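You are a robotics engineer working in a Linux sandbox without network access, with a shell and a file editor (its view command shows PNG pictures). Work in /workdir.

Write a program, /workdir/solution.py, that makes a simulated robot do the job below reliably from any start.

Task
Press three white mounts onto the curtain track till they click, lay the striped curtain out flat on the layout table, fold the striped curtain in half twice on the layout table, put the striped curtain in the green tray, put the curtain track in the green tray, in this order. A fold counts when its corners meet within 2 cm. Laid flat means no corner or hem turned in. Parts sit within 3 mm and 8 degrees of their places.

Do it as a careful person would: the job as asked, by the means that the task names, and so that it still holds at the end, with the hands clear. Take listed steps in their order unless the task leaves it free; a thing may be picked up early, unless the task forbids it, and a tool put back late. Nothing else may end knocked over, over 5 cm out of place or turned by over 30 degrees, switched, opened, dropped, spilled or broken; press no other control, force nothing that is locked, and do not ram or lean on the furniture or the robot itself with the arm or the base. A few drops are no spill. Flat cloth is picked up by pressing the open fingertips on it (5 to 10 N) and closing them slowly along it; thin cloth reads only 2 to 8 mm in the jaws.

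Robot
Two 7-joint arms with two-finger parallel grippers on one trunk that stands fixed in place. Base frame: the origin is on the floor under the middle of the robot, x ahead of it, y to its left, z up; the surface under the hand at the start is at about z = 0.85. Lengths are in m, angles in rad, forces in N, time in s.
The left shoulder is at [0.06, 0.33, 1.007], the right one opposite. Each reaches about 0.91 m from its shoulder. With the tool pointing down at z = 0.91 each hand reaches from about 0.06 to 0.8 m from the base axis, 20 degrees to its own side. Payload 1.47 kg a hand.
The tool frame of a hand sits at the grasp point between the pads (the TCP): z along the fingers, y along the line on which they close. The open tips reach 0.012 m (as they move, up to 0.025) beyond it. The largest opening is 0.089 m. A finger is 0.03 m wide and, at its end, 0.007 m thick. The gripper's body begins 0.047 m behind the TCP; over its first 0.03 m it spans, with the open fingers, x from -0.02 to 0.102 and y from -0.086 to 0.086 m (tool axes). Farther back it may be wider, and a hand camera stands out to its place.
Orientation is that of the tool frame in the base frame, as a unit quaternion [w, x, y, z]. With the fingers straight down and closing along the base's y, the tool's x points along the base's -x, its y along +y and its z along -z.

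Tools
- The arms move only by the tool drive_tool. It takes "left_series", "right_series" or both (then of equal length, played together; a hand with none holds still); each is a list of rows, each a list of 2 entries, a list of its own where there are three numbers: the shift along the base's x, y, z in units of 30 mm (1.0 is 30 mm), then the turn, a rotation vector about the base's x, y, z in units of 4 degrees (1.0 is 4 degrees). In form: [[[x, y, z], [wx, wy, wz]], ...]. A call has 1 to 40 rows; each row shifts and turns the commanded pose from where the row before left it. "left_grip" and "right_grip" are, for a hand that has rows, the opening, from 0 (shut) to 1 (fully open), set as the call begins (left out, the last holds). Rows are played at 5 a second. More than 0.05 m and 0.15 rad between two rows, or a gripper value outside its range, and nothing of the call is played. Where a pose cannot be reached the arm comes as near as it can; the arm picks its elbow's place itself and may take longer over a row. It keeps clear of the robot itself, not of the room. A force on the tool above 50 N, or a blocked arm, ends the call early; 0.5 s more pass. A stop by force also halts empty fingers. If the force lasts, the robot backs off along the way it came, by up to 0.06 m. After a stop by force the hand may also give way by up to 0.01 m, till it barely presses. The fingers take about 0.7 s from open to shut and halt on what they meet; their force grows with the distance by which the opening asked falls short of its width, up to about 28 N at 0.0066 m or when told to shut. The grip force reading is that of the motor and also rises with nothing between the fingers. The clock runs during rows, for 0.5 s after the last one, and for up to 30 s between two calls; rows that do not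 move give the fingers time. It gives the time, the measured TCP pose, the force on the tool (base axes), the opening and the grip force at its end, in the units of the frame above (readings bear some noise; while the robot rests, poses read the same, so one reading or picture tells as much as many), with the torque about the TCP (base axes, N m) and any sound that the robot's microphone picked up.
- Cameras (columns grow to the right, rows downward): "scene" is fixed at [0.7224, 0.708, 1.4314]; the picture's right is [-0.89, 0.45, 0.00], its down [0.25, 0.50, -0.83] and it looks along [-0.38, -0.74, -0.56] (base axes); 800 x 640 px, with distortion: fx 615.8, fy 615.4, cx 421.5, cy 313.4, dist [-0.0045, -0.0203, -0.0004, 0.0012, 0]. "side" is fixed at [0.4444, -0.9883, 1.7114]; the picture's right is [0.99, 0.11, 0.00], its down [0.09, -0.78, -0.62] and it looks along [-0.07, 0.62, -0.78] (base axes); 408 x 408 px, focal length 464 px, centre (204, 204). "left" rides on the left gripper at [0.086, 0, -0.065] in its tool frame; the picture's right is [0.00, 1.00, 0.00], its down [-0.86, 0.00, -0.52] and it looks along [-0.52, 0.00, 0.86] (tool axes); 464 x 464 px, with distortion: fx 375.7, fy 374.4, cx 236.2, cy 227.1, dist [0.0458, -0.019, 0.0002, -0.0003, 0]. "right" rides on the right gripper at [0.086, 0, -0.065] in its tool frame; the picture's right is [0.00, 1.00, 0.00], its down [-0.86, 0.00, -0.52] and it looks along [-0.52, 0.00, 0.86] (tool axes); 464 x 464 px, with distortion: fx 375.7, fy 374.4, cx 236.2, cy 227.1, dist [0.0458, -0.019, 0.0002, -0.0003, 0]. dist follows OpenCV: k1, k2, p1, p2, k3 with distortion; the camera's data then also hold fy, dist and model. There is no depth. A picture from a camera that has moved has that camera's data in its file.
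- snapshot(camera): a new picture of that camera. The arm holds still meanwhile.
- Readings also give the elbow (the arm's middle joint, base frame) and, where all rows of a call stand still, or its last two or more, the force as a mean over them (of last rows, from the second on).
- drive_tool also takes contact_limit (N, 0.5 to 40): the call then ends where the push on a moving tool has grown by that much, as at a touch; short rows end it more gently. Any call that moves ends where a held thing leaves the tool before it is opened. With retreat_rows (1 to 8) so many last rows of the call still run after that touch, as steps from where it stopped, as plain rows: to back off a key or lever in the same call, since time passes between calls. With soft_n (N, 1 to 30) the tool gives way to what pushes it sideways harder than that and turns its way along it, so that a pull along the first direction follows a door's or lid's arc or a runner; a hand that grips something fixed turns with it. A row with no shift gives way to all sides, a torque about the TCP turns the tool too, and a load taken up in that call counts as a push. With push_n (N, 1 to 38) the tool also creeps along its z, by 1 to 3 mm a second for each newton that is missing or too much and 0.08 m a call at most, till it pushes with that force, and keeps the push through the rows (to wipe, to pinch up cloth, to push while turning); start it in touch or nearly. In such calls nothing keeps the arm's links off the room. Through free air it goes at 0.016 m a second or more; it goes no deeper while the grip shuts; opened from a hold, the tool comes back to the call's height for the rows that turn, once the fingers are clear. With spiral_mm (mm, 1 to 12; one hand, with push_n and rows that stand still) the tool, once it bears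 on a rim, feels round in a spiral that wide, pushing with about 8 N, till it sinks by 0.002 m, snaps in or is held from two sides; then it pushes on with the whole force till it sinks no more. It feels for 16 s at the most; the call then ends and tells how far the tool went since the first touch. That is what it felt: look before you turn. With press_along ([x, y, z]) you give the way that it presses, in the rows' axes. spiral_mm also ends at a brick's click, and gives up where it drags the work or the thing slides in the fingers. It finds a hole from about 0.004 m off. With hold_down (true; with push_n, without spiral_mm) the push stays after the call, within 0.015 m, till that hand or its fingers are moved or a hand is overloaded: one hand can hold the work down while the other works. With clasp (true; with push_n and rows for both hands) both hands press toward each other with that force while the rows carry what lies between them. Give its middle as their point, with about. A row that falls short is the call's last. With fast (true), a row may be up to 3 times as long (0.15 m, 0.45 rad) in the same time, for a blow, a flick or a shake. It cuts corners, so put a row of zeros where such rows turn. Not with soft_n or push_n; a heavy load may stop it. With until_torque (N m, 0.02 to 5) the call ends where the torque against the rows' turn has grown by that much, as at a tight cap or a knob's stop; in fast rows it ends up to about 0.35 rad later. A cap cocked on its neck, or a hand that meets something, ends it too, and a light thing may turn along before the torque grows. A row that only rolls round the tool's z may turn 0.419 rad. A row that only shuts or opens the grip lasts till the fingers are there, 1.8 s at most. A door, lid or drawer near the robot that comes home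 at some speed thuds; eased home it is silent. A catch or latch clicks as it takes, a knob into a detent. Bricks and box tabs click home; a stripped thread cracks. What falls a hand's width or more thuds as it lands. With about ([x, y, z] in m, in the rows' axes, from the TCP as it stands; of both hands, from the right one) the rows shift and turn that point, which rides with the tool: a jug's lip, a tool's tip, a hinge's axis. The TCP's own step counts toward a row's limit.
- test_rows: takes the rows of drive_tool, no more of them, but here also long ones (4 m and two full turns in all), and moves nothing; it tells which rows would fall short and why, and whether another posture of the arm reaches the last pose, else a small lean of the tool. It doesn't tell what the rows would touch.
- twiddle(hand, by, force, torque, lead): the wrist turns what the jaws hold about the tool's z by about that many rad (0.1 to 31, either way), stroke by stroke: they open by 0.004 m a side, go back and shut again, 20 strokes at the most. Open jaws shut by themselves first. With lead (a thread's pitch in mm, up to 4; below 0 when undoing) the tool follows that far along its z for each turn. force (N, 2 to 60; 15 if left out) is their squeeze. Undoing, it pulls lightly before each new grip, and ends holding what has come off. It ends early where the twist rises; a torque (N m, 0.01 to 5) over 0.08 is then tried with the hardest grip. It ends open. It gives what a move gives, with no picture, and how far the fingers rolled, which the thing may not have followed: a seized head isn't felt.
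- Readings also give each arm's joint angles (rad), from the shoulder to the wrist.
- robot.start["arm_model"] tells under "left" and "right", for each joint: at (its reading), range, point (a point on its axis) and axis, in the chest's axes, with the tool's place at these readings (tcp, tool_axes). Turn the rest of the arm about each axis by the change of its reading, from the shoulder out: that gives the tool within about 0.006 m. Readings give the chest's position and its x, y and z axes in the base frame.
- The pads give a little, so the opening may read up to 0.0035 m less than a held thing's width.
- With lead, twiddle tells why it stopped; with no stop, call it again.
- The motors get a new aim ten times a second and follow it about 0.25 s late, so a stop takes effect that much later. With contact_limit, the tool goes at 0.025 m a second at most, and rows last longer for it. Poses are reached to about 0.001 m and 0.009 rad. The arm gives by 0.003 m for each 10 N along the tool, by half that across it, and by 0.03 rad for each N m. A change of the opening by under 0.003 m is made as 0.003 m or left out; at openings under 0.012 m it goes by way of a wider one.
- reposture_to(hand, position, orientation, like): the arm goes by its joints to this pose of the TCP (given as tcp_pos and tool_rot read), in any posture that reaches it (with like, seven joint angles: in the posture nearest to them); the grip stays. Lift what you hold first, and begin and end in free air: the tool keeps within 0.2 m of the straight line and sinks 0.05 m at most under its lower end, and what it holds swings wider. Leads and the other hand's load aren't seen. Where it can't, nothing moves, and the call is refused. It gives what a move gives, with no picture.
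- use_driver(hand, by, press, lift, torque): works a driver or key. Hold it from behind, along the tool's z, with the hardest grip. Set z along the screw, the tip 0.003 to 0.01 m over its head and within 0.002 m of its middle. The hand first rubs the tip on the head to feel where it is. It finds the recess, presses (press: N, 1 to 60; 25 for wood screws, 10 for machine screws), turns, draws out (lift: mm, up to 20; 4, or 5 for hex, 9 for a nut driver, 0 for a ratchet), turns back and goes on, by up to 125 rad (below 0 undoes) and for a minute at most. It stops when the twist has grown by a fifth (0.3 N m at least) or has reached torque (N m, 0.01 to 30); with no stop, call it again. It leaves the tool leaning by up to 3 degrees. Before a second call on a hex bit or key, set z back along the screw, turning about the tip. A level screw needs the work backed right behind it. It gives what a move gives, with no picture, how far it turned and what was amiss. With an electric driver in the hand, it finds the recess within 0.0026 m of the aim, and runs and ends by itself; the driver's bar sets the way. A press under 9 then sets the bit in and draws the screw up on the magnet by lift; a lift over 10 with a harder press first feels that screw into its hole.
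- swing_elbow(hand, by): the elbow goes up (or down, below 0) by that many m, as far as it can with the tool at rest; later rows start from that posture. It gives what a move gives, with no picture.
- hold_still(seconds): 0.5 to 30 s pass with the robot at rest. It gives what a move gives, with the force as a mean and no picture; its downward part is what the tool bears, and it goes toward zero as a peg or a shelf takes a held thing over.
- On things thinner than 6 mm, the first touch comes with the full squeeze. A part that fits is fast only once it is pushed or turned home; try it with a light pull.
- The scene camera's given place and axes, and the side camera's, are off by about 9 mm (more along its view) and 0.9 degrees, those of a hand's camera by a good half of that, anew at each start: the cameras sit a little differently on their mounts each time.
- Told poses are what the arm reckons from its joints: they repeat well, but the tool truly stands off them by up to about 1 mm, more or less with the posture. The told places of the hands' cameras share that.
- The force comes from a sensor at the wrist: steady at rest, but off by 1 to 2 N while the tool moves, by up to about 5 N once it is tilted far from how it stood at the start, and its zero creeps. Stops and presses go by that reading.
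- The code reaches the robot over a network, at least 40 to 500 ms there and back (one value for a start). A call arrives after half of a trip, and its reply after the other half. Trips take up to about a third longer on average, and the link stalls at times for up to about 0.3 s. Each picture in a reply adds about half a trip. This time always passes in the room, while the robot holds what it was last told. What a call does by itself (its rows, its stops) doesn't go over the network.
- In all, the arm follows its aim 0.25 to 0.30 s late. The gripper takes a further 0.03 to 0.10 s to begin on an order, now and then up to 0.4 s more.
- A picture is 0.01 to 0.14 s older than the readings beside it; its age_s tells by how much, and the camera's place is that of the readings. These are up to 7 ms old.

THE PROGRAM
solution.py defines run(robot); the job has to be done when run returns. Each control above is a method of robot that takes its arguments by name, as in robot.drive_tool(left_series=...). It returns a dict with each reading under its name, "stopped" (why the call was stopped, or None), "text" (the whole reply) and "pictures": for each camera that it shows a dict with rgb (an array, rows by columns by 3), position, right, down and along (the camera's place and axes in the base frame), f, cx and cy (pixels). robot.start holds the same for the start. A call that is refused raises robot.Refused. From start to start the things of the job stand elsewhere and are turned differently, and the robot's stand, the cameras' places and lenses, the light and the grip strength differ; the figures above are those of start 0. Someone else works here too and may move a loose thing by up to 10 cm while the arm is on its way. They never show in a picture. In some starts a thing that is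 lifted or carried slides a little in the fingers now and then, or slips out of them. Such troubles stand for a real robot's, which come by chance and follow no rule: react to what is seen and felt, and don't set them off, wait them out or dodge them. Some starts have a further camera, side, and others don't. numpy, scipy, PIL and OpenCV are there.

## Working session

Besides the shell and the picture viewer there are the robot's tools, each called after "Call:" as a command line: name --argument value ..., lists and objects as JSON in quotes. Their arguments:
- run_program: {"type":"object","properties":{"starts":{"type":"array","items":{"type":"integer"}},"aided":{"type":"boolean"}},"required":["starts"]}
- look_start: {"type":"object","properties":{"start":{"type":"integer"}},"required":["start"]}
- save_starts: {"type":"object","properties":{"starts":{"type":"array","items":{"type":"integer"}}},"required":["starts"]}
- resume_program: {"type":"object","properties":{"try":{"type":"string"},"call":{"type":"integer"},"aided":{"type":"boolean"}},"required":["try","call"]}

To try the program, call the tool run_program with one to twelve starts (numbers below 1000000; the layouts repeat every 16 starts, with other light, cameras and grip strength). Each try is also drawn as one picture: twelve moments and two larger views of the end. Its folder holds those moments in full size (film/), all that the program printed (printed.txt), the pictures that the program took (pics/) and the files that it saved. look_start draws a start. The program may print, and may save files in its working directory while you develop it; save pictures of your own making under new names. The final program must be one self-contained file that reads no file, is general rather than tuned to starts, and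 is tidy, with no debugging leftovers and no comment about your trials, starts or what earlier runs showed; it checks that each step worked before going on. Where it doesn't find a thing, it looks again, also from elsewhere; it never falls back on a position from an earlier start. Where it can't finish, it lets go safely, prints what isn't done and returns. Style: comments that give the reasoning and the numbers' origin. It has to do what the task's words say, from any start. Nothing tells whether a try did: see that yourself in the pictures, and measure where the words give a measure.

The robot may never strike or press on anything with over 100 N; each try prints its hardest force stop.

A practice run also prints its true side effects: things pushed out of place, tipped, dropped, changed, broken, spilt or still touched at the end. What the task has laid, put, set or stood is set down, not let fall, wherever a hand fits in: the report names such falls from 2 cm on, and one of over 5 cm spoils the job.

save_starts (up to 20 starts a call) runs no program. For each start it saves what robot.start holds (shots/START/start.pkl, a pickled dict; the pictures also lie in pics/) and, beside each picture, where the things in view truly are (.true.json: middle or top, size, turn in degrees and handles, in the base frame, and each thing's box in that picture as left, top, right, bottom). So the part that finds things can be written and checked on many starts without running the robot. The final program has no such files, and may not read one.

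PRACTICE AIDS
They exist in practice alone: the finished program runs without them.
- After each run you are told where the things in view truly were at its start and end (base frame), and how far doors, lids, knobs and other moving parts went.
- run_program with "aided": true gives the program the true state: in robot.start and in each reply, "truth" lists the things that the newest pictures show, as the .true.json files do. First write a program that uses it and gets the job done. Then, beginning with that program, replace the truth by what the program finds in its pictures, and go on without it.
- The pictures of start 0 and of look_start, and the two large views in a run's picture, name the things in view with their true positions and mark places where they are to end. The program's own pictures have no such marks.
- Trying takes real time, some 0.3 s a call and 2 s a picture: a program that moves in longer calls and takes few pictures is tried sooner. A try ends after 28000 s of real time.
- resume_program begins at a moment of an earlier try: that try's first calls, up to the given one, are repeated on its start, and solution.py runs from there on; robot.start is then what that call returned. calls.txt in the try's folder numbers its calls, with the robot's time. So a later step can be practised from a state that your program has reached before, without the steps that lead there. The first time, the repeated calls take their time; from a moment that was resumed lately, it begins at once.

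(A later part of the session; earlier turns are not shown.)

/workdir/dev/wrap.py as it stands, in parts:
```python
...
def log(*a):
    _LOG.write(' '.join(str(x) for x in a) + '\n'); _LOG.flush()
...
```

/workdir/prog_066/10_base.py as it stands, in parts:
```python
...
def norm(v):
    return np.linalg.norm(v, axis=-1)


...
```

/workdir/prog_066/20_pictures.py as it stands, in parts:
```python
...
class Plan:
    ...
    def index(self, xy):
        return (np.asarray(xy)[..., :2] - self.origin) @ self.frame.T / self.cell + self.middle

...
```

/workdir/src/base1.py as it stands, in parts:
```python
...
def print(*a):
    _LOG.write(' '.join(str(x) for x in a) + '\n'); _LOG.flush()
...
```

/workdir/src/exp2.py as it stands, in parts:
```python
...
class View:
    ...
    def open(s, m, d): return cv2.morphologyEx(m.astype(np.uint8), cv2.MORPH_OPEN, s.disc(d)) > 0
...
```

```bash
cd /workdir/dev; python3 ls.py 067_start34 -ca 111 127 | cut -c1-260 | grep -v "^ *< \|> pinch" | tail -22;  python3 ls.py 067_start42 -ca 60 95 | cut -c1-260 | grep -v "^ *< \|> pinch" | sed -n '/> lay/,$p' | head -40
```

```text
 [117 drive l1 r1 {push_n: 7 g: .21 g: .21} t=189] | l [.406 .1349 .8765] F[.7 -1.6 6.4] w.018 gf0.7 | r [.4018 -.158 .8767] F[.7 .7 6.9] w.0177 gf0.3
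    T curtain [[.602 .151 .851] [.212 .153 .851] [.207 -.178 .851] [.598 -.18 .853]] top .863 open .95
 [118 drive l1 r1 {push_n: 7 g: .1 g: .1} t=190] | l [.4051 .1358 .8762] F[1.6 -.4 5.8] w.0082 gf0.6 | r [.4009 -.1582 .8767] F[.5 .8 7.0] w.0075 gf0.5
    T curtain [[.596 .15 .851] [.216 .153 .851] [.212 -.178 .851] [.592 -.181 .853]] top .87 open .93
 [119 drive l1 r1 {push_n: 7 g: .0 g: .0} t=192] | l [.4052 .1359 .8759] F[.7 .3 7.8] w.002 gf15.8 | r [.4007 -.1585 .8763] F[-1.2 1.3 6.8] w.002 gf18.0
    T curtain [[.593 .151 .851] [.216 .153 .851] [.212 -.178 .851] [.591 -.18 .853]] top .871 open .93
 [120 drive l3 r3 {} t=193] | l [.4038 .137 .8799] F[.5 .0 -.1] w.002 gf16.0 | r [.3998 -.1594 .8807] F[.0 -.2 .3] w.002 gf17.5
    T curtain [[.592 .151 .851] [.216 .153 .851] [.212 -.178 .851] [.591 -.18 .853]] top .873 open .92
 [121 drive l20 r20 {} t=198] | l [.1087 .1472 1.0909] F[.6 .1 -.3] w.002 gf15.8 | r [.1085 -.1464 1.0911] F[.1 -.2 .1] w.002 gf18.4
    T curtain [[.131 .164 .876] [.12 .162 .876] [.119 -.166 .875] [.125 -.162 .874]] top 1.078 open .09
 [122 drive l4 r4 {} t=199] | l [.1085 .1467 1.0213] F[.1 .3 -.3] w.002 gf15.8 | r [.1096 -.1464 1.0206] F[.1 -.6 -.1] w.002 gf17.9
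    T curtain [[.117 .163 .806] [.104 .162 .806] [.103 -.166 .805] [.109 -.162 .803]] top 1.009 open .07
 [123 drive l16 r16 {} t=203] | l [.4158 .1471 .889] F[.6 .0 -.2] w.002 gf15.8 | r [.4155 -.1476 .89] F[-.2 -.1 .1] w.002 gf18.0
    T curtain [[.23 .163 .854] [.228 .16 .854] [.232 -.17 .852] [.23 -.17 .851]] top .877 open .48
 [124 drive l1 r1 {g: .28 g: .28} t=204] | l [.4157 .1472 .8889] F[.6 .1 -.1] w.0252 gf0.0 | r [.4154 -.1475 .8901] F[-.2 -.1 .0] w.0252 gf0.1
    T curtain [[.23 .163 .854] [.228 .16 .854] [.232 -.17 .852] [.23 -.17 .851]] top .869 open .5
 [125 drive l2 r2 {} t=205]
    T curtain [[.23 .163 .854] [.228 .16 .854] [.232 -.17 .852] [.23 -.17 .851]] top .863 open .5
 [126 drive l9 r9 {fast: True g: 1.0 g: 1.0} t=208]
 [127 snaps {camera: left} t=208]
127 < cloth flaw .121 rag .006 box [[.226 -.172] [.434 -.166] [.43 .166] [.225 .166]] corners [([.229 -.169] 1 1 ([.433 -.167] 1 0 ([.431 .165] 0 0 ([.229 .163] 0 1]
127 > checked 1
69 > lay
 [70 drive l11 r11 {fast: True g: .45 g: .45} t=111]
 [71 drive l2 r2 {} t=113] | l [.4648 .195 .9454] F[-.3 -.2 .3] w.04 gf0.0 | r [.607 .0163 .9453] F[-.1 .0 .1] w.0404 gf0.1
 [72 drive l3 r3 {} t=115] | l [.4639 .1952 .8793] F[.2 .0 .2] w.04 gf0.1 | r [.6056 .0159 .8794] F[.3 -.3 -.2] w.0404 gf0.2
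 [73 drive l2 r2 {push_n: 7} t=116] | l [.4646 .196 .8756] F[-.6 .5 4.2] w.0404 gf0.2 | r [.6063 .0163 .8751] F[-.6 -.4 2.8] w.0404 gf0.5
 [74 drive l1 r1 {push_n: 7 g: .34 g: .34} t=117] | l [.4648 .1902 .8762] F[.7 .5 4.2] w.0304 gf0.4 | r [.6029 .0161 .876] F[1.0 -.1 5.1] w.0296 gf0.2
    T curtain [[.468 .203 .856] [.358 .038 .851] [.494 -.195 .857] [.638 .016 .851]] top .872 open .51
 [75 drive l1 r1 {push_n: 7 g: .22 g: .22} t=119] | l [.4637 .1852 .8761] F[.5 .6 4.3] w.0204 gf0.0 | r [.5972 .0161 .8761] F[1.3 .1 6.3] w.0196 gf0.1
 [76 drive l1 r1 {push_n: 7 g: .11 g: .11} t=120] | l [.4629 .1801 .8762] F[.6 .9 6.7] w.0052 gf0.0 | r [.5909 .0162 .8763] F[1.9 .2 5.9] w.0092 gf0.5
    T curtain [[.455 .18 .867] [.358 .038 .851] [.494 -.195 .856] [.616 .017 .851]] top .873 open .49
 [77 drive l1 r1 {push_n: 7 g: .0 g: .0} t=121] | l [.4622 .1759 .876] F[-.1 1.9 6.7] w.0016 gf24.2 | r [.587 .0161 .8756] F[1.5 .3 6.1] w.002 gf8.0
    T curtain [[.455 .177 .867] [.358 .038 .851] [.494 -.195 .856] [.607 .017 .851]] top .873 open .48
 [78 drive l3 r3 {} t=122] | l [.4603 .1755 .8802] F[-.2 .2 .3] w.0016 gf23.8 | r [.5844 .0155 .8778] F[.3 .1 .3] w.002 gf8.1
    T curtain [[.453 .177 .871] [.358 .038 .851] [.494 -.195 .856] [.608 .014 .851]] top .873 open .48
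 [79 drive l23 r23 {} t=127] | l [.2045 .0999 1.2828] F[.2 .0 .0] w.0016 gf24.2 | r [.2053 -.0996 1.2633] F[-.1 .4 -.7] w.002 gf7.9
    T curtain [[.204 .106 1.273] [.203 .092 .872] [.214 -.194 .915] [.224 -.101 1.222]] top 1.273 open .13
 [80 drive l1 r1 {contact_limit: 3} t=130] | l [.2051 .1375 1.2822] F[-.5 -2.6 .0] w.0016 gf23.9 | r [.2055 -.1373 1.2624] F[.0 3.3 .0] w.002 gf8.2
    T curtain [[.205 .144 1.273] [.199 .098 .877] [.243 -.181 .905] [.223 -.139 1.219]] top 1.273 open .09
 [81 drive l4 r4 {} t=131] | l [.2052 .1351 1.2134] F[.1 -1.4 -.1] w.0016 gf23.3 | r [.2045 -.1354 1.1923] F[.1 1.6 .4] w.002 gf7.4
    T curtain [[.205 .142 1.204] [.2 .1 .807] [.232 -.19 .835] [.223 -.137 1.15]] top 1.204 open .09
 [82 drive l21 r21 {} t=136] | l [.6816 .1357 .8886] F[.0 -.5 .0] w.0016 gf23.7 | r [.662 -.1353 .8888] F[.4 .2 .2] w.002 gf7.9
    T curtain [[.676 .14 .879] [.297 .135 .851] [.298 -.191 .853] [.676 -.151 .851]] top .882 open .94
82 > spread
 [83 drive l1 r1 {} t=137] | l [.683 .135 .8799] F[.2 -.2 -.1] w.0016 gf23.4 | r [.6622 -.1361 .8791] F[-.4 .8 .0] w.002 gf7.3
    T curtain [[.678 .14 .87] [.297 .135 .851] [.298 -.191 .853] [.679 -.155 .851]] top .872 open .95
 [84 drive l2 r2 {push_n: 4} t=138] | l [.683 .1348 .8767] F[.2 -.2 1.3] w.0016 gf24.8 | r [.6625 -.136 .8765] F[-.8 .3 1.6] w.002 gf8.2
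 [85 drive l1 r1 {push_n: 4 g: .22 g: .22} t=140] | l [.6893 .1433 .8768] F[-.4 -.3 3.0] w.02 gf0.1 | r [.6695 -.1422 .8764] F[-.3 .3 1.9] w.02 gf0.1
    T curtain [[.691 .154 .864] [.297 .135 .851] [.298 -.191 .853] [.693 -.167 .851]] top .867 open .96
 [86 drive l1 r1 {push_n: 4 g: .45 g: .45} t=141] | l [.6953 .1503 .8757] F[-.3 -.5 2.5] w.04 gf1.2 | r [.6768 -.1487 .8755] F[-.3 .2 .7] w.04 gf0.9
    T curtain [[.693 .155 .862] [.297 .135 .851] [.298 -.191 .853] [.706 -.178 .851]] top .862 open .97
 [87 drive l1 r1 {push_n: 4 g: .67 g: .67} t=143] | l [.7023 .1586 .8746] F[.2 -.1 -.2] w.06 gf0.0 | r [.685 -.1562 .8739] F[-.1 -.1 .1] w.06 gf0.1
    T curtain [[.699 .153 .861] [.297 .135 .851] [.298 -.191 .853] [.709 -.177 .851]] top .861 open .97
 [88 drive l3 r3 {} t=144]
 [89 drive l11 r11 {fast: True g: 1.0 g: 1.0} t=147]
 [90 snaps {camera: left} t=147]
 [91 drive l4 r4 {fast: True g: 1.0 g: 1.0} t=149]
 [92 snaps {camera: left} t=149]
92 < cloth flaw .008 rag .004 box [[.295 -.191] [.709 -.179] [.705 .152] [.296 .134]] corners [([.3 -.191] 1 1 ([.707 -.178] 1 1 ([.701 .151] 0 1 ([.299 .135] 0 1]
92 < cloth flaw .008 rag .004 box [[.295 -.191] [.709 -.179] [.705 .152] [.296 .134]] corners [([.3 -.191] 1 1 ([.707 -.178] 1 1 ([.701 .151] 0 1 ([.299 .135] 0 1]
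92 > fold 0 0
```

```bash
cd /workdir/dev; cat > g2.py <<'EOF'
# jumps of things while no hand is low
import sys, re, ast, glob, numpy as np
for f in sorted(glob.glob('/workdir/runs/0[56]*_start*/log.txt')):
    last = {}; low = 0; step = ''; prevlow = False; line = ''
    for l in open(f):
        if l.startswith('> '): step = l.strip()[:22]
        if l.startswith('['):
            prevlow = low; line = l
            hs = re.findall(r'\| ([lr]) (\[[^\]]*\]) F\[[^\]]*\] w([\d.]+) gf([\d.]+)', l)
            low = any(ast.literal_eval(p)[2] < 0.92 or (float(w) < 0.03 and float(g) > 3) for h, p, w, g in hs)
        if l.startswith('   T curtain'): cur = {'curtain': np.array(ast.literal_eval(l[l.index('[['):l.index(']]') + 2]))[:, :2].mean(0)}
        elif l.startswith('   T '):
            items = re.findall(r'(mount|track) (\[[^\]]*\])', l); cur = {f'{n}{i}/{len(items)}': np.array(ast.literal_eval(p))[:2] for i, (n, p) in enumerate(items)}
        else: continue
        for k, v in cur.items():
            if k in last and np.linalg.norm(v - last[k]) > 0.03 and not low and not prevlow and k.endswith(('curtain', '/4')):
                print(f.split('/')[-2], k, step, line[:45].strip(), np.round(v - last[k], 2))
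            last[k] = v
EOF
python3 g2.py | cut -c1-150 | grep -v "start\(3[2-9]\|4[0-3]\) mount" | tail -40
```

```text
058_start12 mount2/4 > fit_one [82 drive r2 {} t=139 real 3]   | r [0.7002, [-0.01  0.1 ]
058_start14 mount2/4 > fit_one [41 drive l2 {} t=59 real 4]   | l [0.6876, 0 [-0.04  0.05]
058_start14 mount2/4 > fit_one [42 snaps  {'camera': 'left'} t=59 real 2] [-0.02  0.02]
058_start15 mount3/4 > fit_one [103 drive r2 {} t=138 real 5]   | r [0.5007, [-0.03  0.04]
058_start17 mount3/4 > inspect_mount [36 drive l2 {} t=57 real 4]   | l [0.6303, 0 [0.05 0.04]
058_start3 mount2/4 > fit_one [96 drive r2 {} t=120 real 6]   | r [0.4987, [-0.06 -0.02]
058_start5 track0/4 > survey [30 snaps  {'camera': 'left'} t=34 real 2] [-0.09 -0.01]
059_start10 mount1/4 > fit_one [85 drive l2 {} t=124 real 2]   | l [0.699, 0 [0.06 0.02]
059_start5 track0/4 > survey [43 snaps  {'camera': 'left'} t=54 real 1] [-0.09 -0.02]
060_start25 mount1/4 > fit_one [37 drive l2 {} t=54 real 2]   | l [0.611, 0. [ 0.06 -0.03]
060_start26 mount2/4 > fit_one [35 drive l2 {} t=56 real 3]   | l [0.616, 0. [ 0.   -0.05]
064_start14 mount2/4 > fit_one [56 drive l2 {} t=80 real 2]   | l [0.6742, 0 [0.05 0.03]
064_start20 mount3/4 > fit_one [35 drive l2 {} t=46 real 2]   | l [0.5931, 0 [ 0.04 -0.03]
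064_start24 mount2/4 > fit_one [35 drive l2 {} t=48 real 3]   | l [0.6328, 0 [0.04 0.05]
064_start26 mount3/4 > fit_one [57 drive r2 {} t=100 real 4]   | r [0.575, - [ 0.09 -0.04]
```

```bash
cd /workdir; ls; wc -l prog/*.py; ls dev; cat prog/10_base.py prog/20_pictures.py
```

```text
dev
mont.py
pics
prog
prog_058
prog_060
prog_063
prog_064
prog_066
runs
shots
solution.py
src
start0
summ.py
tools.py
view
  154 prog/10_base.py
  190 prog/20_pictures.py
  253 prog/30_parts.py
  194 prog/40_cloth.py
  154 prog/50_arms.py
  388 prog/60_track.py
  428 prog/70_curtain.py
   14 prog/80_run.py
 1775 total
build.sh
cal_test.py
cl.py
common.py
counter
cv.py
cz.py
f2.py
f3.py
f4.py
f5.py
f6.py
folds.py
g1.py
g2.py
hang.py
hang2.py
hov.py
jaw.py
last.py
lastpics.py
ls.py
mk_state.py
mock.py
off.py
pm.py
rp.py
sc.py
stages.py
t1.py
t10.py
t11.py
t12.py
t13.py
t14.py
t15.py
t16.py
t17.py
t18.py
t19.py
t2.py
t20.py
t21.py
t22.py
t23.py
t24.py
t25.py
t26.py
t27.py
t28.py
t29.py
t3.py
t30.py
t31.py
t32.py
t33.py
t34.py
t35.py
t36.py
t37.py
t38.py
t39.py
t4.py
t40.py
t41.py
t42.py
t43.py
t5.py
t6.py
t7.py
t8.py
t9.py
tr.py
var1.py
var10.py
var11.py
var12.py
var13.py
var14.py
var15.py
var16.py
var17.py
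var18.py
var19.py
var2.py
var20.py
var21.py
var3.py
var4.py
var5.py
var6.py
var7.py
var8.py
var9.py
wrap.py
z.py
"""Fit three mounts to a curtain track, lay out and fold a curtain, and put both in the tray.

All looking is done with the two hand cameras, which are first calibrated on the grain of the
table. Every step is a loop of look, act, look again, so whatever slips or is moved is simply
found anew. Sizes of things were measured in the pictures; those of the robot are from its data.
"""
import math
from dataclasses import dataclass, replace
from itertools import permutations, product

import cv2
import numpy as np
from scipy.optimize import least_squares
from scipy.spatial.transform import Rotation

PI = math.pi
HANDS = ('left', 'right')
SIDE = {'left': 1, 'right': -1}
OTHER = {'left': 'right', 'right': 'left'}
SHOULDER = {'left': np.array([0.06, 0.33, 1.007]), 'right': np.array([0.06, -0.33, 1.007])}
OPEN = 0.089                        # widest opening of the jaws
TIP = 0.025                         # fingertips beyond the TCP with the jaws nearly shut
FINGER = 0.03                       # width of a finger
TABLE = 0.85

MOUNT_HEIGHT, MOUNT_HEAD, MOUNT_NECK = 0.022, 0.026, 0.017
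ON_SIDE = 1.27                      # tilt of a mount that rests on the rims of head and foot
TRACK_LENGTH, TRACK_WIDTH, TRACK_TOP = 0.312, 0.018, TABLE + 0.012
STUD_PITCH, STUD_HEIGHT, STUD_WIDTH = 0.115, 0.008, 0.0055
CLOTH_LONG, CLOTH_SHORT = 0.40, 0.32    # the white tape runs along a long edge
STRIPE_PITCH = 0.0373                   # ten stripes, set evenly about the middle
TRAY_SIZE, TRAY_RIM, TRAY_FLOOR = (0.37, 0.28), TABLE + 0.035, TABLE + 0.004


class GiveUp(Exception):
    """A step could not be done, even after trying again."""


# ---------------------------------------------------------------------------------- geometry

def wrap(angle):
    return (angle + PI) % (2 * PI) - PI


def unit(angle):
    return np.array([math.cos(angle), math.sin(angle)])


def heading(v):
    return math.atan2(v[1], v[0])


def norm(v):
    return np.linalg.norm(v, axis=-1)


def normal(v):
    """The level vector turned a quarter turn to the left."""
    return np.array([-v[1], v[0]])


def grid(xs, ys):
    return [np.array([x, y]) for x in xs for y in ys]


def at_height(xy, z):
    xy = np.asarray(xy, float)[..., :2]
    return np.concatenate([xy, np.full(xy.shape[:-1] + (1,), z)], -1)


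@dataclass
class Pose:
    """A tool pose. At yaw 0 the fingers point down and the camera is on the robot's side; the
    tool is then tilted so that the fingers point along `lean`, whose length is the angle."""
    p: np.ndarray
    yaw: float
    lean: np.ndarray = (0.0, 0.0)

    def __post_init__(self):
        self.p, self.lean = np.array(self.p, float), np.array(self.lean, float)

    def axes(self):
        tilt = Rotation.from_rotvec([self.lean[1], -self.lean[0], 0])
        return (tilt * Rotation.from_rotvec([0, 0, self.yaw])).as_matrix() @ np.diag([-1., 1., -1.])

    def toward(self, other, t):
        return Pose(self.p + t * (other.p - self.p), self.yaw + t * (other.yaw - self.yaw),
                    self.lean + t * (other.lean - self.lean))

    def at(self, p):
        return replace(self, p=p)

    def z(self, z):
        return self.at(at_height(self.p, z))

    def shifted(self, xy):
        return self.at(self.p + at_height(xy, 0))

    def up(self, dz):
        return self.z(self.p[2] + dz)

    def drawn_back(self, distance):
        """Moved back along the fingers."""
        return self.at(self.p - distance * self.axes()[:, 2])


def azimuth(hand, p):
    return heading(np.asarray(p)[:2] - SHOULDER[hand][:2])


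def legal(hand, pose):
    """The same pose with its yaw in the one turn that the last joint allows. That turn begins
    at the arm's azimuth; crossing its end would swing the elbow down onto the table."""
    start = azimuth(hand, pose.p)
    return replace(pose, yaw=start + SIDE[hand] * ((SIDE[hand] * (pose.yaw - start)) % (2 * PI)))


def yaw_room(hand, pose):
    """How far the last joint is from its limit, in rad."""
    return abs(wrap(pose.yaw - azimuth(hand, pose.p)))


def reach_room(hand, pose):
    """Reach to spare, in m. By the arm model the wrist centre lies 0.247 behind the TCP and
    0.076 toward the shoulder, and gets at most 0.649 from the shoulder."""
    along = pose.axes()[:, 2]
    wrist = pose.p - 0.247 * along - SHOULDER[hand]
    outward = wrist - along * (wrist @ along)
    return 0.649 - norm(wrist - 0.076 * outward / norm(outward))


def pitched(point, yaw, pitch, depth):
    """The pose, tilted about the closing line, that has `point` that deep beyond the TCP."""
    return Pose(point, yaw, pitch * unit(yaw)).drawn_back(depth)


def tilted(pose, lean):
    """The pose given that lean about its fingertips."""
    return replace(pose.drawn_back(-TIP), lean=lean).drawn_back(TIP)


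def within_reach(hand, pose):
    """The pose with its fingers pointing just so far outward that the arm gets there."""
    for slant in np.arange(0, 0.6, 0.05):
        reaching = tilted(pose, slant * unit(azimuth(hand, pose.p)))
        if reach_room(hand, reaching) > 0.012:
            break
    return reaching


def feasible(hand, *poses):
    return all(reach_room(hand, p) > 0.008 and yaw_room(hand, p) > 0.45 for p in poses)


# ---------------------------------------------------------------------------------- pictures

class Picture:
    """A hand camera's picture, with its geometry and its colours relative to the table's wood.

    Colour is kept as log(R/G) and log(G/B): these hardly change in shadow, and taking off the
    wood's own values removes the camera's colour cast.
    """

    def __init__(self, data, tool, opening, error=np.zeros(6)):
        self.told = np.array(data['position'], float), np.array(
            [data['right'], data['down'], data['along']], float).T
        self.lens = np.array([[data['f'], 0, data['cx']],
                              [0, data.get('fy', data['f']), data['cy']], [0, 0, 1]], float)
        self.dist = np.array(data.get('dist', [0] * 5), float)
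        self.tool, self.opening = tool, opening
        self.correct(error)
        rgb = cv2.GaussianBlur(np.asarray(data['rgb'], np.float32), (0, 0), 0.7) + 4
        self.light = np.log(rgb.mean(2))
        red, yellow = np.log(rgb[..., 0] / rgb[..., 1]), np.log(rgb[..., 1] / rgb[..., 2])
        # Wood reads about (0.22, 0.35) and fills most of any view; home in on its own value.
        wood = np.array([0.22, 0.35])
        for spread in (0.2, 0.12, 0.08):
            near = (abs(red - wood[0]) < spread) & (abs(yellow - wood[1]) < 1.4 * spread)
            if near.any():
                wood = np.median(red[near]), np.median(yellow[near])
        self.red, self.yellow = red - np.float32(wood[0]), yellow - np.float32(wood[1])
        self.light -= np.median(self.light[near] if near.any() else self.light)

    def correct(self, error):
        """Apply the camera's mounting error: a shift and a turn in its own axes."""
        position, axes = self.told
        self.position = position + axes @ error[:3]
        self.axes = axes @ Rotation.from_rotvec(error[3:]).as_matrix()

    def pixel(self, points):
        q = (np.asarray(points, float) - self.position) @ self.axes
        depth = np.maximum(q[..., 2], 1e-3)
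        x, y = q[..., 0] / depth, q[..., 1] / depth
        k1, k2, p1, p2, k3 = self.dist
        r2 = np.minimum(x * x + y * y, 1.5)     # the lens model only holds inside the picture
        gain = 1 + r2 * (k1 + r2 * (k2 + r2 * k3))
        u = x * gain + 2 * p1 * x * y + p2 * (r2 + 2 * x * x)
        v = y * gain + p1 * (r2 + 2 * y * y) + 2 * p2 * x * y
        return np.stack([u, v], -1) * np.diag(self.lens)[:2] + self.lens[:2, 2]

    def point(self, pixels, z):
        """Where the rays of these pixels (n by 2) meet the level z."""
        flat = cv2.undistortPoints(np.asarray(pixels, float)[:, None], self.lens, self.dist)[:, 0]
        rays = at_height(flat, 1.0) @ self.axes.T
        return (self.position + rays * (z - self.position[2]) / rays[:, 2:])[:, :2]

    def clear(self):
        """1 where the view is not hidden by the hand's own fingers and their links."""
        mask = np.ones(self.light.shape, np.uint8)
        half, tip = self.opening / 2, TIP + 0.001 - 1.64 * self.opening ** 2
        for side in (-1, 1):
            hull = [[x, side * y, z] for x in (-0.016, 0.016) for y, z in (
                (half - 0.001, tip), (half + 0.009, tip), (half - 0.001, -0.05),
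                (half + 0.018, tip - 0.03), (half + 0.045, -0.05))]
            outline = self.pixel(self.tool.p + np.array(hull) @ self.tool.axes().T)
            cv2.fillConvexPoly(mask, cv2.convexHull(outline.round().astype(np.int32)), 0)
        return mask


class Plan:
    """Pictures redrawn from straight above on the level z, in a grid that is turned by `turn`
    about `origin`. Each cell comes from the picture that sees it most steeply."""

    def __init__(self, pictures, z, cell, origin, half_size, turn=0.0):
        self.cell, self.origin = cell, np.asarray(origin, float)[:2]
        self.frame = np.array([unit(turn), normal(unit(turn))])
        self.middle = np.round(np.broadcast_to(half_size, 2) / cell).astype(int)
        shape = tuple(2 * self.middle + 1)
        self.xy = self.place(np.stack(np.indices(shape), -1))
        self.light, self.red, self.yellow = np.zeros((3,) + shape, np.float32)
        best = np.full(shape, np.inf)
        for picture in pictures:
            uv = picture.pixel(at_height(self.xy, z)).astype(np.float32)
            warp = lambda image: cv2.remap(image, uv[..., 0], uv[..., 1], cv2.INTER_LINEAR)
            off = norm(self.xy - picture.position[:2])
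            use = (warp(picture.clear().astype(np.float32)) > 0.99) & (off < best)
            best[use] = off[use]
            for name in ('light', 'red', 'yellow'):
                getattr(self, name)[use] = warp(getattr(picture, name))[use]
        self.seen = np.isfinite(best)
        # White, grey and black read about (-0.17, -0.27): `pale` is 1 there and 0 on wood.
        self.pale = -(self.red + self.yellow) / 0.44
        self.wood = self.seen & (abs(self.red) < 0.11) & (abs(self.pale) < 0.55) \
            & (self.light > -1.1)
        self.grey = np.clip((self.pale - 0.3) / 0.4, 0, 1) * self.seen \
            * (self.pale < 2) * (self.red > -0.42) * (self.red < 0.05)

    def place(self, index):
        return self.origin + (np.asarray(index) - self.middle) * self.cell @ self.frame

    def index(self, xy):
        return (np.asarray(xy)[..., :2] - self.origin) @ self.frame.T / self.cell + self.middle

    def sample(self, image, xy):
        index = self.index(xy).astype(np.float32)
        rows = index.reshape(-1, index.shape[-2] if index.ndim > 1 else 1, 2)
        values = cv2.remap(image.astype(np.float32), rows[..., 1], rows[..., 0], cv2.INTER_LINEAR)
        return values.reshape(index.shape[:-1])

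    def morph(self, mask, operation, diameter):
        size = int(round(diameter / self.cell)) | 1
        disc = cv2.getStructuringElement(cv2.MORPH_ELLIPSE, (size, size))
        return cv2.morphologyEx(mask.astype(np.uint8), operation, disc) > 0

    def opened(self, mask, diameter):
        return self.morph(mask, cv2.MORPH_OPEN, diameter)

    def closed(self, mask, diameter):
        return self.morph(mask, cv2.MORPH_CLOSE, diameter)

    def distance(self, mask):
        """Distance from each cell to the mask, in m."""
        return cv2.distanceTransform((~mask).astype(np.uint8), cv2.DIST_L2, 5) * self.cell

    def blurred(self, image, sigma):
        return cv2.GaussianBlur(image.astype(np.float32), (0, 0), sigma / self.cell)


def peak(scores):
    """The index of the highest score, to a fraction of a cell, and that score."""
    top = np.unravel_index(scores.argmax(), scores.shape)
    index = np.array(top, float)
    for axis, i in enumerate(top):
        if 0 < i < scores.shape[axis] - 1:
            low, mid, high = (scores[top[:axis] + (i + k,) + top[axis + 1:]] for k in (-1, 0, 1))
            index[axis] += 0.5 * (low - high) / min(low - 2 * mid + high, -1e-9)
    return index, scores[top]


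def largest(mask):
    count, labels, stats, _ = cv2.connectedComponentsWithStats(mask.astype(np.uint8))
    return labels == 1 + np.argmax(stats[1:, cv2.CC_STAT_AREA]) if count > 1 else mask


def match_grain(pictures, search):
    """Spots of the table's grain seen in two pictures: (i, j, pixels in i, pixels in j)."""
    half, plans = 16, []       # patches of 33 mm hold a knot or two
    for picture in pictures:
        plan = Plan([picture], TABLE, 0.001, (0.52, 0.05), (0.33, 0.5))
        grain = plan.blurred(plan.light, 0.001) - plan.blurred(plan.light, 0.004)
        flat = plan.distance(plan.opened(~plan.wood, 0.005)) > 0.022
        plans.append((grain, flat))
    reach, matches = half + search, []
    inner = np.zeros_like(flat)
    inner[reach:-reach, reach:-reach] = True
    for i, (grain, flat) in enumerate(plans):
        for j, (other, other_flat) in enumerate(plans[:i]):
            spots = cv2.goodFeaturesToTrack(grain, 40, 0.01, 15, blockSize=7,
                                            mask=(flat & other_flat & inner).astype(np.uint8))
            pairs = []
            for col, row in [] if spots is None else spots[:, 0].astype(int):
                cut = lambda image, n: image[row - n:row + n + 1, col - n:col + n + 1]
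                shift, score = peak(cv2.matchTemplate(cut(other, reach), cut(grain, half),
                                                      cv2.TM_CCOEFF_NORMED))
                if score > 0.7 and abs(shift - search).max() < search:
                    pairs.append([[row, col], [row, col] + shift - search])
            if len(pairs) > 2:
                spots = at_height(plan.place(pairs), TABLE)
                matches.append((i, j, pictures[i].pixel(spots[:, 0]),
                                pictures[j].pixel(spots[:, 1])))
    return matches


def camera_errors(shots):
    """Mounting errors of the hand cameras that make all (hand, picture) agree about the table."""
    pictures = [picture for _, picture in shots]
    spread = np.tile([0.005] * 3 + [0.009] * 3, 2)      # as the robot's data give it

    def misfit(errors):
        for hand, picture in shots:
            picture.correct(errors.reshape(2, 6)[HANDS.index(hand)])
        gaps = [(pictures[i].point(a, TABLE) - pictures[j].point(b, TABLE)).ravel() / 0.0005
                for i, j, a, b in matches]
        return np.concatenate(gaps + [errors / spread])

    errors = np.zeros(12)
    for search in (28, 5):                              # mm: first wide, then fine
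        matches = match_grain(pictures, search)
        for loss in ('soft_l1', 'cauchy'):
            errors = least_squares(misfit, errors, loss=loss, x_scale=spread).x
        misfit(errors)
    return dict(zip(HANDS, errors.reshape(2, 6)))
```

```bash
cd /workdir; cat prog/30_parts.py
```

```text
# ---------------------------------------------------------------------------------- finding parts

def ring(centre, radius, count=16):
    angles = np.arange(count) * 2 * PI / count
    return centre + radius * np.stack([np.cos(angles), np.sin(angles)], -1)


def dark_dots(plan, least):
    """Centres of the small dark spots on a grey or white ground, the darkest first."""
    dots = plan.blurred(plan.light, 0.005) - plan.blurred(plan.light, 0.0015)
    dots[plan.blurred(plan.grey, 0.005) < 0.65] = 0
    tops = np.argwhere((dots > least) & (dots == cv2.dilate(dots, np.ones((7, 7))))
                       & (plan.distance(~plan.seen) > 0.004))
    found = []
    for row, col in sorted(tops, key=lambda top: -dots[tuple(top)]):
        if row > 0 and col > 0:
            found.append(plan.place(peak(dots[row - 1:row + 2, col - 1:col + 2])[0]
                                    + (row - 1, col - 1)))
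    return found


def find_mounts(pictures, near, span, floor=TABLE):
    """Mounts that stand upright on `floor`: an evenly white disc with a dark dot in its middle.

    The dashes on the curtains' tape are oblong and paler (0.5 under their ground at most, the
    dots 0.6 and more), and the paint spots on the table have no dot. A quarter of the disc may
    be hidden, as under the edge of the curtain.
    """
    plan = Plan(pictures, floor + MOUNT_HEIGHT, 0.001, near, span)
    found = []
    for dot in dark_dots(plan, 0.1):
        face = np.median(plan.sample(plan.light, ring(dot, 0.006)))
        depth = face - plan.sample(plan.light, dot)
        rim = ring(dot, 0.01)
        even = (plan.sample(plan.grey, rim) > 0.6) & (abs(plan.sample(plan.light, rim) - face) < 0.15)
        oblong = np.ptp(plan.sample(plan.light, ring(dot, 0.003))) > 0.35 * depth
        if depth > 0.5 and not oblong and even.mean() > 0.65:
            found.append(dot)
    return found


def has_mount(pictures, stud):
    """Whether a mount sits on this stud: its dot is 0.65 and more darker than all that is round
    it, a bare stud 0.5 at most. Of several views the steepest counts."""
    plan = Plan(pictures, TRACK_TOP + MOUNT_HEIGHT, 0.001, stud, 0.02)
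    dots = plan.blurred(plan.light, 0.004) - plan.blurred(plan.light, 0.001)
    dot = plan.place(peak(dots * (norm(plan.xy - stud) < 0.005))[0])
    depth = np.percentile(plan.sample(plan.light, ring(dot, 0.006)), 20) - plan.sample(plan.light, dot)
    return depth > 0.55 and plan.sample(plan.grey, ring(dot, 0.01)).mean() > 0.75


@dataclass
class Track:
    centre: np.ndarray
    angle: float

    def along(self, distance):
        return self.centre + np.multiply.outer(distance, unit(self.angle))

    def stud(self, number):
        """Studs are numbered -1, 0 and 1."""
        return self.along(number * STUD_PITCH)

    def distance(self, xy):
        """How far points are from the track's middle line."""
        along = np.clip((xy - self.centre) @ unit(self.angle), -TRACK_LENGTH / 2, TRACK_LENGTH / 2)
        return norm(xy - self.along(along))

    def outline(self):
        return self.along(np.linspace(-0.5, 0.5, 27) * TRACK_LENGTH)


def find_track(pictures, near, span):
    """The track: a grey bar with bare wood along both sides, which the curtains' tape lacks."""
    plan = Plan(pictures, TRACK_TOP, 0.003, near, span)
    offsets = (np.stack(np.indices((105, 105)), -1) - 52) * plan.cell
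    best = (0, None)
    for angle in np.arange(0, PI, PI / 60):
        inside = abs(offsets @ unit(angle)) < 0.47 * TRACK_LENGTH
        across = offsets @ normal(unit(angle))
        mean = lambda image, kernel: cv2.filter2D(image.astype(np.float32), -1, kernel / kernel.sum(),
                                                  borderType=cv2.BORDER_CONSTANT)
        sides = [mean(plan.wood, inside & (abs(across - v) < 0.003)) for v in (-0.02, 0.02)]
        index, score = peak(mean(plan.grey, inside & (abs(across) < 0.005))
                            + 0.4 * np.minimum(*sides))
        if score > best[0]:
            best = score, Track(plan.place(index), angle)
    return refine_track(pictures, best[1], 0.05) if best[0] > 0.8 else None


def refine_track(pictures, guess, slack):
    """Fit the track's long edges and the inner edges of its black end caps, starting from a
    guess that may be `slack` off lengthwise. None if it is not there; one end in view is enough."""
    track = fit_track_edges(pictures, guess, 0.45 * TRACK_LENGTH)
    if track is None:
        return None
    plan = Plan(pictures, TRACK_TOP, 0.0005, track.centre, (0.18 + slack, 0.005), track.angle)
    seen = plan.seen.all(1)
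    light = np.where(seen, plan.light.mean(1), np.nan)
    spots = plan.middle[0] + np.arange(-slack, slack, plan.cell) / plan.cell
    read = lambda u: np.interp(spots + u / plan.cell, np.arange(len(light)), light)
    cap = TRACK_LENGTH / 2 - 0.006          # the caps are 6 mm long
    step = sum(np.nan_to_num(read(end * (cap - 0.002)) - read(end * (cap + 0.002)))
               * np.nan_to_num(read(end * (cap + 0.003)) < -0.35) for end in (-1, 1))
    index, contrast = peak(step)
    return Track(track.along(index[0] * plan.cell - slack), track.angle) if contrast > 0.3 else None


def fit_track_edges(pictures, guess, half_length):
    """Shift and turn a stretch of track across its length so that its top face fits."""
    plan = Plan(pictures, TRACK_TOP, 0.0005, guess.centre, (half_length, 0.03), guess.angle)
    grey, light = plan.blurred(plan.grey, 0.0005), plan.blurred(plan.light, 0.0005)
    cells = lambda v: int(round(v / plan.cell))
    read = lambda image, v: np.roll(image, -cells(v), 1)
    edge, fit = TRACK_WIDTH / 2, 0
    for side in (-1, 1):
        inner, outer = side * (edge - 0.001), side * (edge + 0.001)
        # The side face that shows in slanted views may be grey too, but it is darker.
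        fit = fit + (read(grey, inner) - read(grey, outer) + 0.5 * read(grey, side * 0.005)
                     + 0.5 * np.minimum(abs(read(light, inner) - read(light, outer)), 0.6)) \
            * read(plan.distance(~plan.seen) > 0.002, outer)
    rows = np.flatnonzero(plan.seen[:, plan.middle[1]])[::4]
    if len(rows) < 20:
        return None
    u = (rows - rows.mean()) * plan.cell
    shifts, slopes = np.arange(-0.012, 0.012, plan.cell), np.arange(-0.1, 0.1, 0.002)
    cols = plan.middle[1] + (shifts[:, None, None] + slopes[:, None] * u) / plan.cell
    scores = fit[rows, np.clip(cols.round().astype(int), 0, fit.shape[1] - 1)].mean(-1)
    (shift, slope), score = peak(scores)
    if score < 1.2:
        return None
    slope = slopes[0] + slope * 0.002
    shift = shifts[0] + shift * plan.cell + slope * (plan.middle[0] - rows.mean()) * plan.cell
    return Track(guess.centre + shift * normal(unit(guess.angle)), guess.angle + slope)


def find_stud(picture, track, number):
    """A bare stud, from close by. Its top is the only thing on the middle line of the plain
    metal that has a sharp edge all the way round; shadows have a soft one on a side or two."""
    line = fit_track_edges([picture], Track(track.stud(number), track.angle), 0.03)
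    if line is None:
        return None
    plan = Plan([picture], TRACK_TOP + STUD_HEIGHT, 0.00025, line.centre, (0.012, 0.006), line.angle)
    fine = plan.blurred(plan.light, 0.00015) - plan.blurred(plan.light, 0.0007)
    slopes = np.stack(np.gradient(fine, plan.cell), -1) @ plan.frame
    edges = [np.max([abs(plan.sample(slopes @ way, plan.xy + radius * way))
                     for radius in np.linspace(0.0017, STUD_WIDTH / 2, 5)], 0) for way in ring(0, 1)]
    sharpness = plan.blurred(np.log(np.clip(edges, 10, 400)).mean(0), 0.0003)
    allowed = (line.distance(plan.xy) < 0.0016) & (norm(plan.xy - line.centre) < 0.008)
    index, score = peak(sharpness * allowed)
    return plan.place(index) if score > 4.3 else None       # studs score about 5, mounts 3.5


@dataclass(eq=False)
class Mount:
    """A loose mount: the middle of its head, and the way from its foot to its head."""
    head: np.ndarray
    axis: np.ndarray

    @staticmethod
    def resting(xy, tilt=0.0, direction=0.0):
        """Upright, on its side (tilt ON_SIDE, head toward `direction`) or on its head (PI)."""
        height = {0: MOUNT_HEIGHT - 0.004, ON_SIDE: 0.0136, PI: 0.004}[tilt]
        return Mount(at_height(xy, TABLE + height),
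                     at_height(math.sin(tilt) * unit(direction), math.cos(tilt)))

    def upright(self):
        return self.axis[2] > 0.9

    def on_side(self):
        return abs(self.axis[2]) < 0.9

    def grasp(self, yaw, pitch, shift=0.0):
        """A pose round the head, with the fingertips' lowest corner just above the table. A
        toppled mount is held by the very tips, to leave room for tilting them the other way."""
        room = self.head[2] - TABLE - (0.003 if self.upright() else 0.002) - FINGER / 2 * abs(math.sin(pitch))
        beyond = min(room / math.cos(pitch), 0.014 if self.upright() else 0.006)
        return pitched(self.head + at_height(shift * unit(yaw), 0), yaw, pitch, TIP - beyond)

    def discs(self):
        """The rims of the head (8 mm high) and of the neck, as points."""
        side = np.cross(self.axis, [0.6, 0.8, 0])
        rim = ring(0, 1) @ np.array([side, np.cross(self.axis, side)]) / norm(side)
        return [np.concatenate([self.head + along * self.axis + width / 2 * rim for along in ends])
                for width, ends in ((MOUNT_HEAD, (0.004, -0.004)), (MOUNT_NECK, (0, -0.018)))]


def inspect_mount(picture, near, misleading):
    """A score (1 at best) and the mount whose outline best fits the white near a spot.
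    `misleading(ground, xy)` tells where other white things lie, by the points at which a line
    of sight meets the table and the level of the track."""
    plan = Plan([picture], TRACK_TOP, 0.0005, near, 0.045)
    eye = picture.position
    ground = eye[:2] + (plan.xy - eye[:2]) * (eye[2] - TABLE) / (eye[2] - TRACK_TOP)
    white = ((2 * plan.grey - 1) * plan.seen).astype(np.float32)
    white[orange(plan) | ((white > 0) & misleading(ground, plan.xy))] = 0
    dots = dark_dots(Plan([picture], TABLE + MOUNT_HEIGHT, 0.001, near, 0.025), 0.25)
    fits = []
    for lie in [(0, 0), (PI, 0)] + [(ON_SIDE, angle) for angle in np.arange(36) * PI / 18]:
        shape = np.zeros(white.shape, np.uint8)
        for points in Mount.resting(near, *lie).discs():
            cells = plan.index(picture.point(picture.pixel(points), TRACK_TOP))[:, ::-1]
            cv2.fillConvexPoly(shape, cv2.convexHull(cells.round().astype(np.int32)), 1)
        kernel = 2.0 * shape - (plan.distance(shape > 0) < 0.004)
        scores = cv2.filter2D(white, -1, kernel / abs(kernel).sum(), borderType=cv2.BORDER_CONSTANT)
        index, score = peak(scores * (norm(plan.xy - near[:2]) < 0.02))
        fits.append((score, Mount.resting(plan.place(index), *lie)))
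        if lie[0] == 0:     # a dot speaks for an upright mount, the more so where much is hidden
            fits += [(0.26 + 0.75 * plan.sample(scores, dot), Mount.resting(dot)) for dot in dots]
    return max(fits, key=lambda fit: fit[0])


def find_held_mount(picture, below_tcp, within):
    """The dot of the mount in the jaws, in the tool's axes, taken to be that far under the TCP."""
    tool = picture.tool
    plan = Plan([picture], tool.p[2] - below_tcp, 0.0005, tool.p, 0.022)
    dots = plan.blurred(plan.light, 0.004) - plan.blurred(plan.light, 0.0012)
    dots[(plan.distance(~plan.seen) < 0.006) | (norm(plan.xy - tool.p[:2]) > within)] = 0
    index, contrast = peak(dots)
    return at_height(plan.place(index) - tool.p[:2], 0) @ tool.axes() if contrast > 0.15 else None


def green(plan):
    return plan.opened((plan.red < -0.45) & (plan.yellow > -0.1), 0.01)


@dataclass
class Tray:
    centre: np.ndarray
    angle: float        # of its long side, which points away from the robot

    def across(self, distance):
        """A point that far to the left of the middle."""
        return self.centre + distance * normal(unit(self.angle))

    def holds(self, points):
        local = (points - self.centre) @ np.array([unit(self.angle), normal(unit(self.angle))]).T
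        return (abs(local) < np.array(TRAY_SIZE) / 2 - 0.006).all()


def find_tray(pictures, near):
    """The green tray, if it is wholly in view."""
    plan = Plan(pictures, TRAY_RIM, 0.002, near, 0.36)
    cells = np.argwhere(largest(green(plan)))
    if len(cells) < 100:
        return None
    corners = plan.place(cv2.boxPoints(cv2.minAreaRect(cells.astype(np.float32))))
    long, short = sorted(np.diff(corners[:3], axis=0), key=norm, reverse=True)
    if abs(np.array([norm(long), norm(short)]) - TRAY_SIZE).max() > 0.025:
        return None
    return Tray(corners.mean(0), heading(long * np.sign(long[0])))
```

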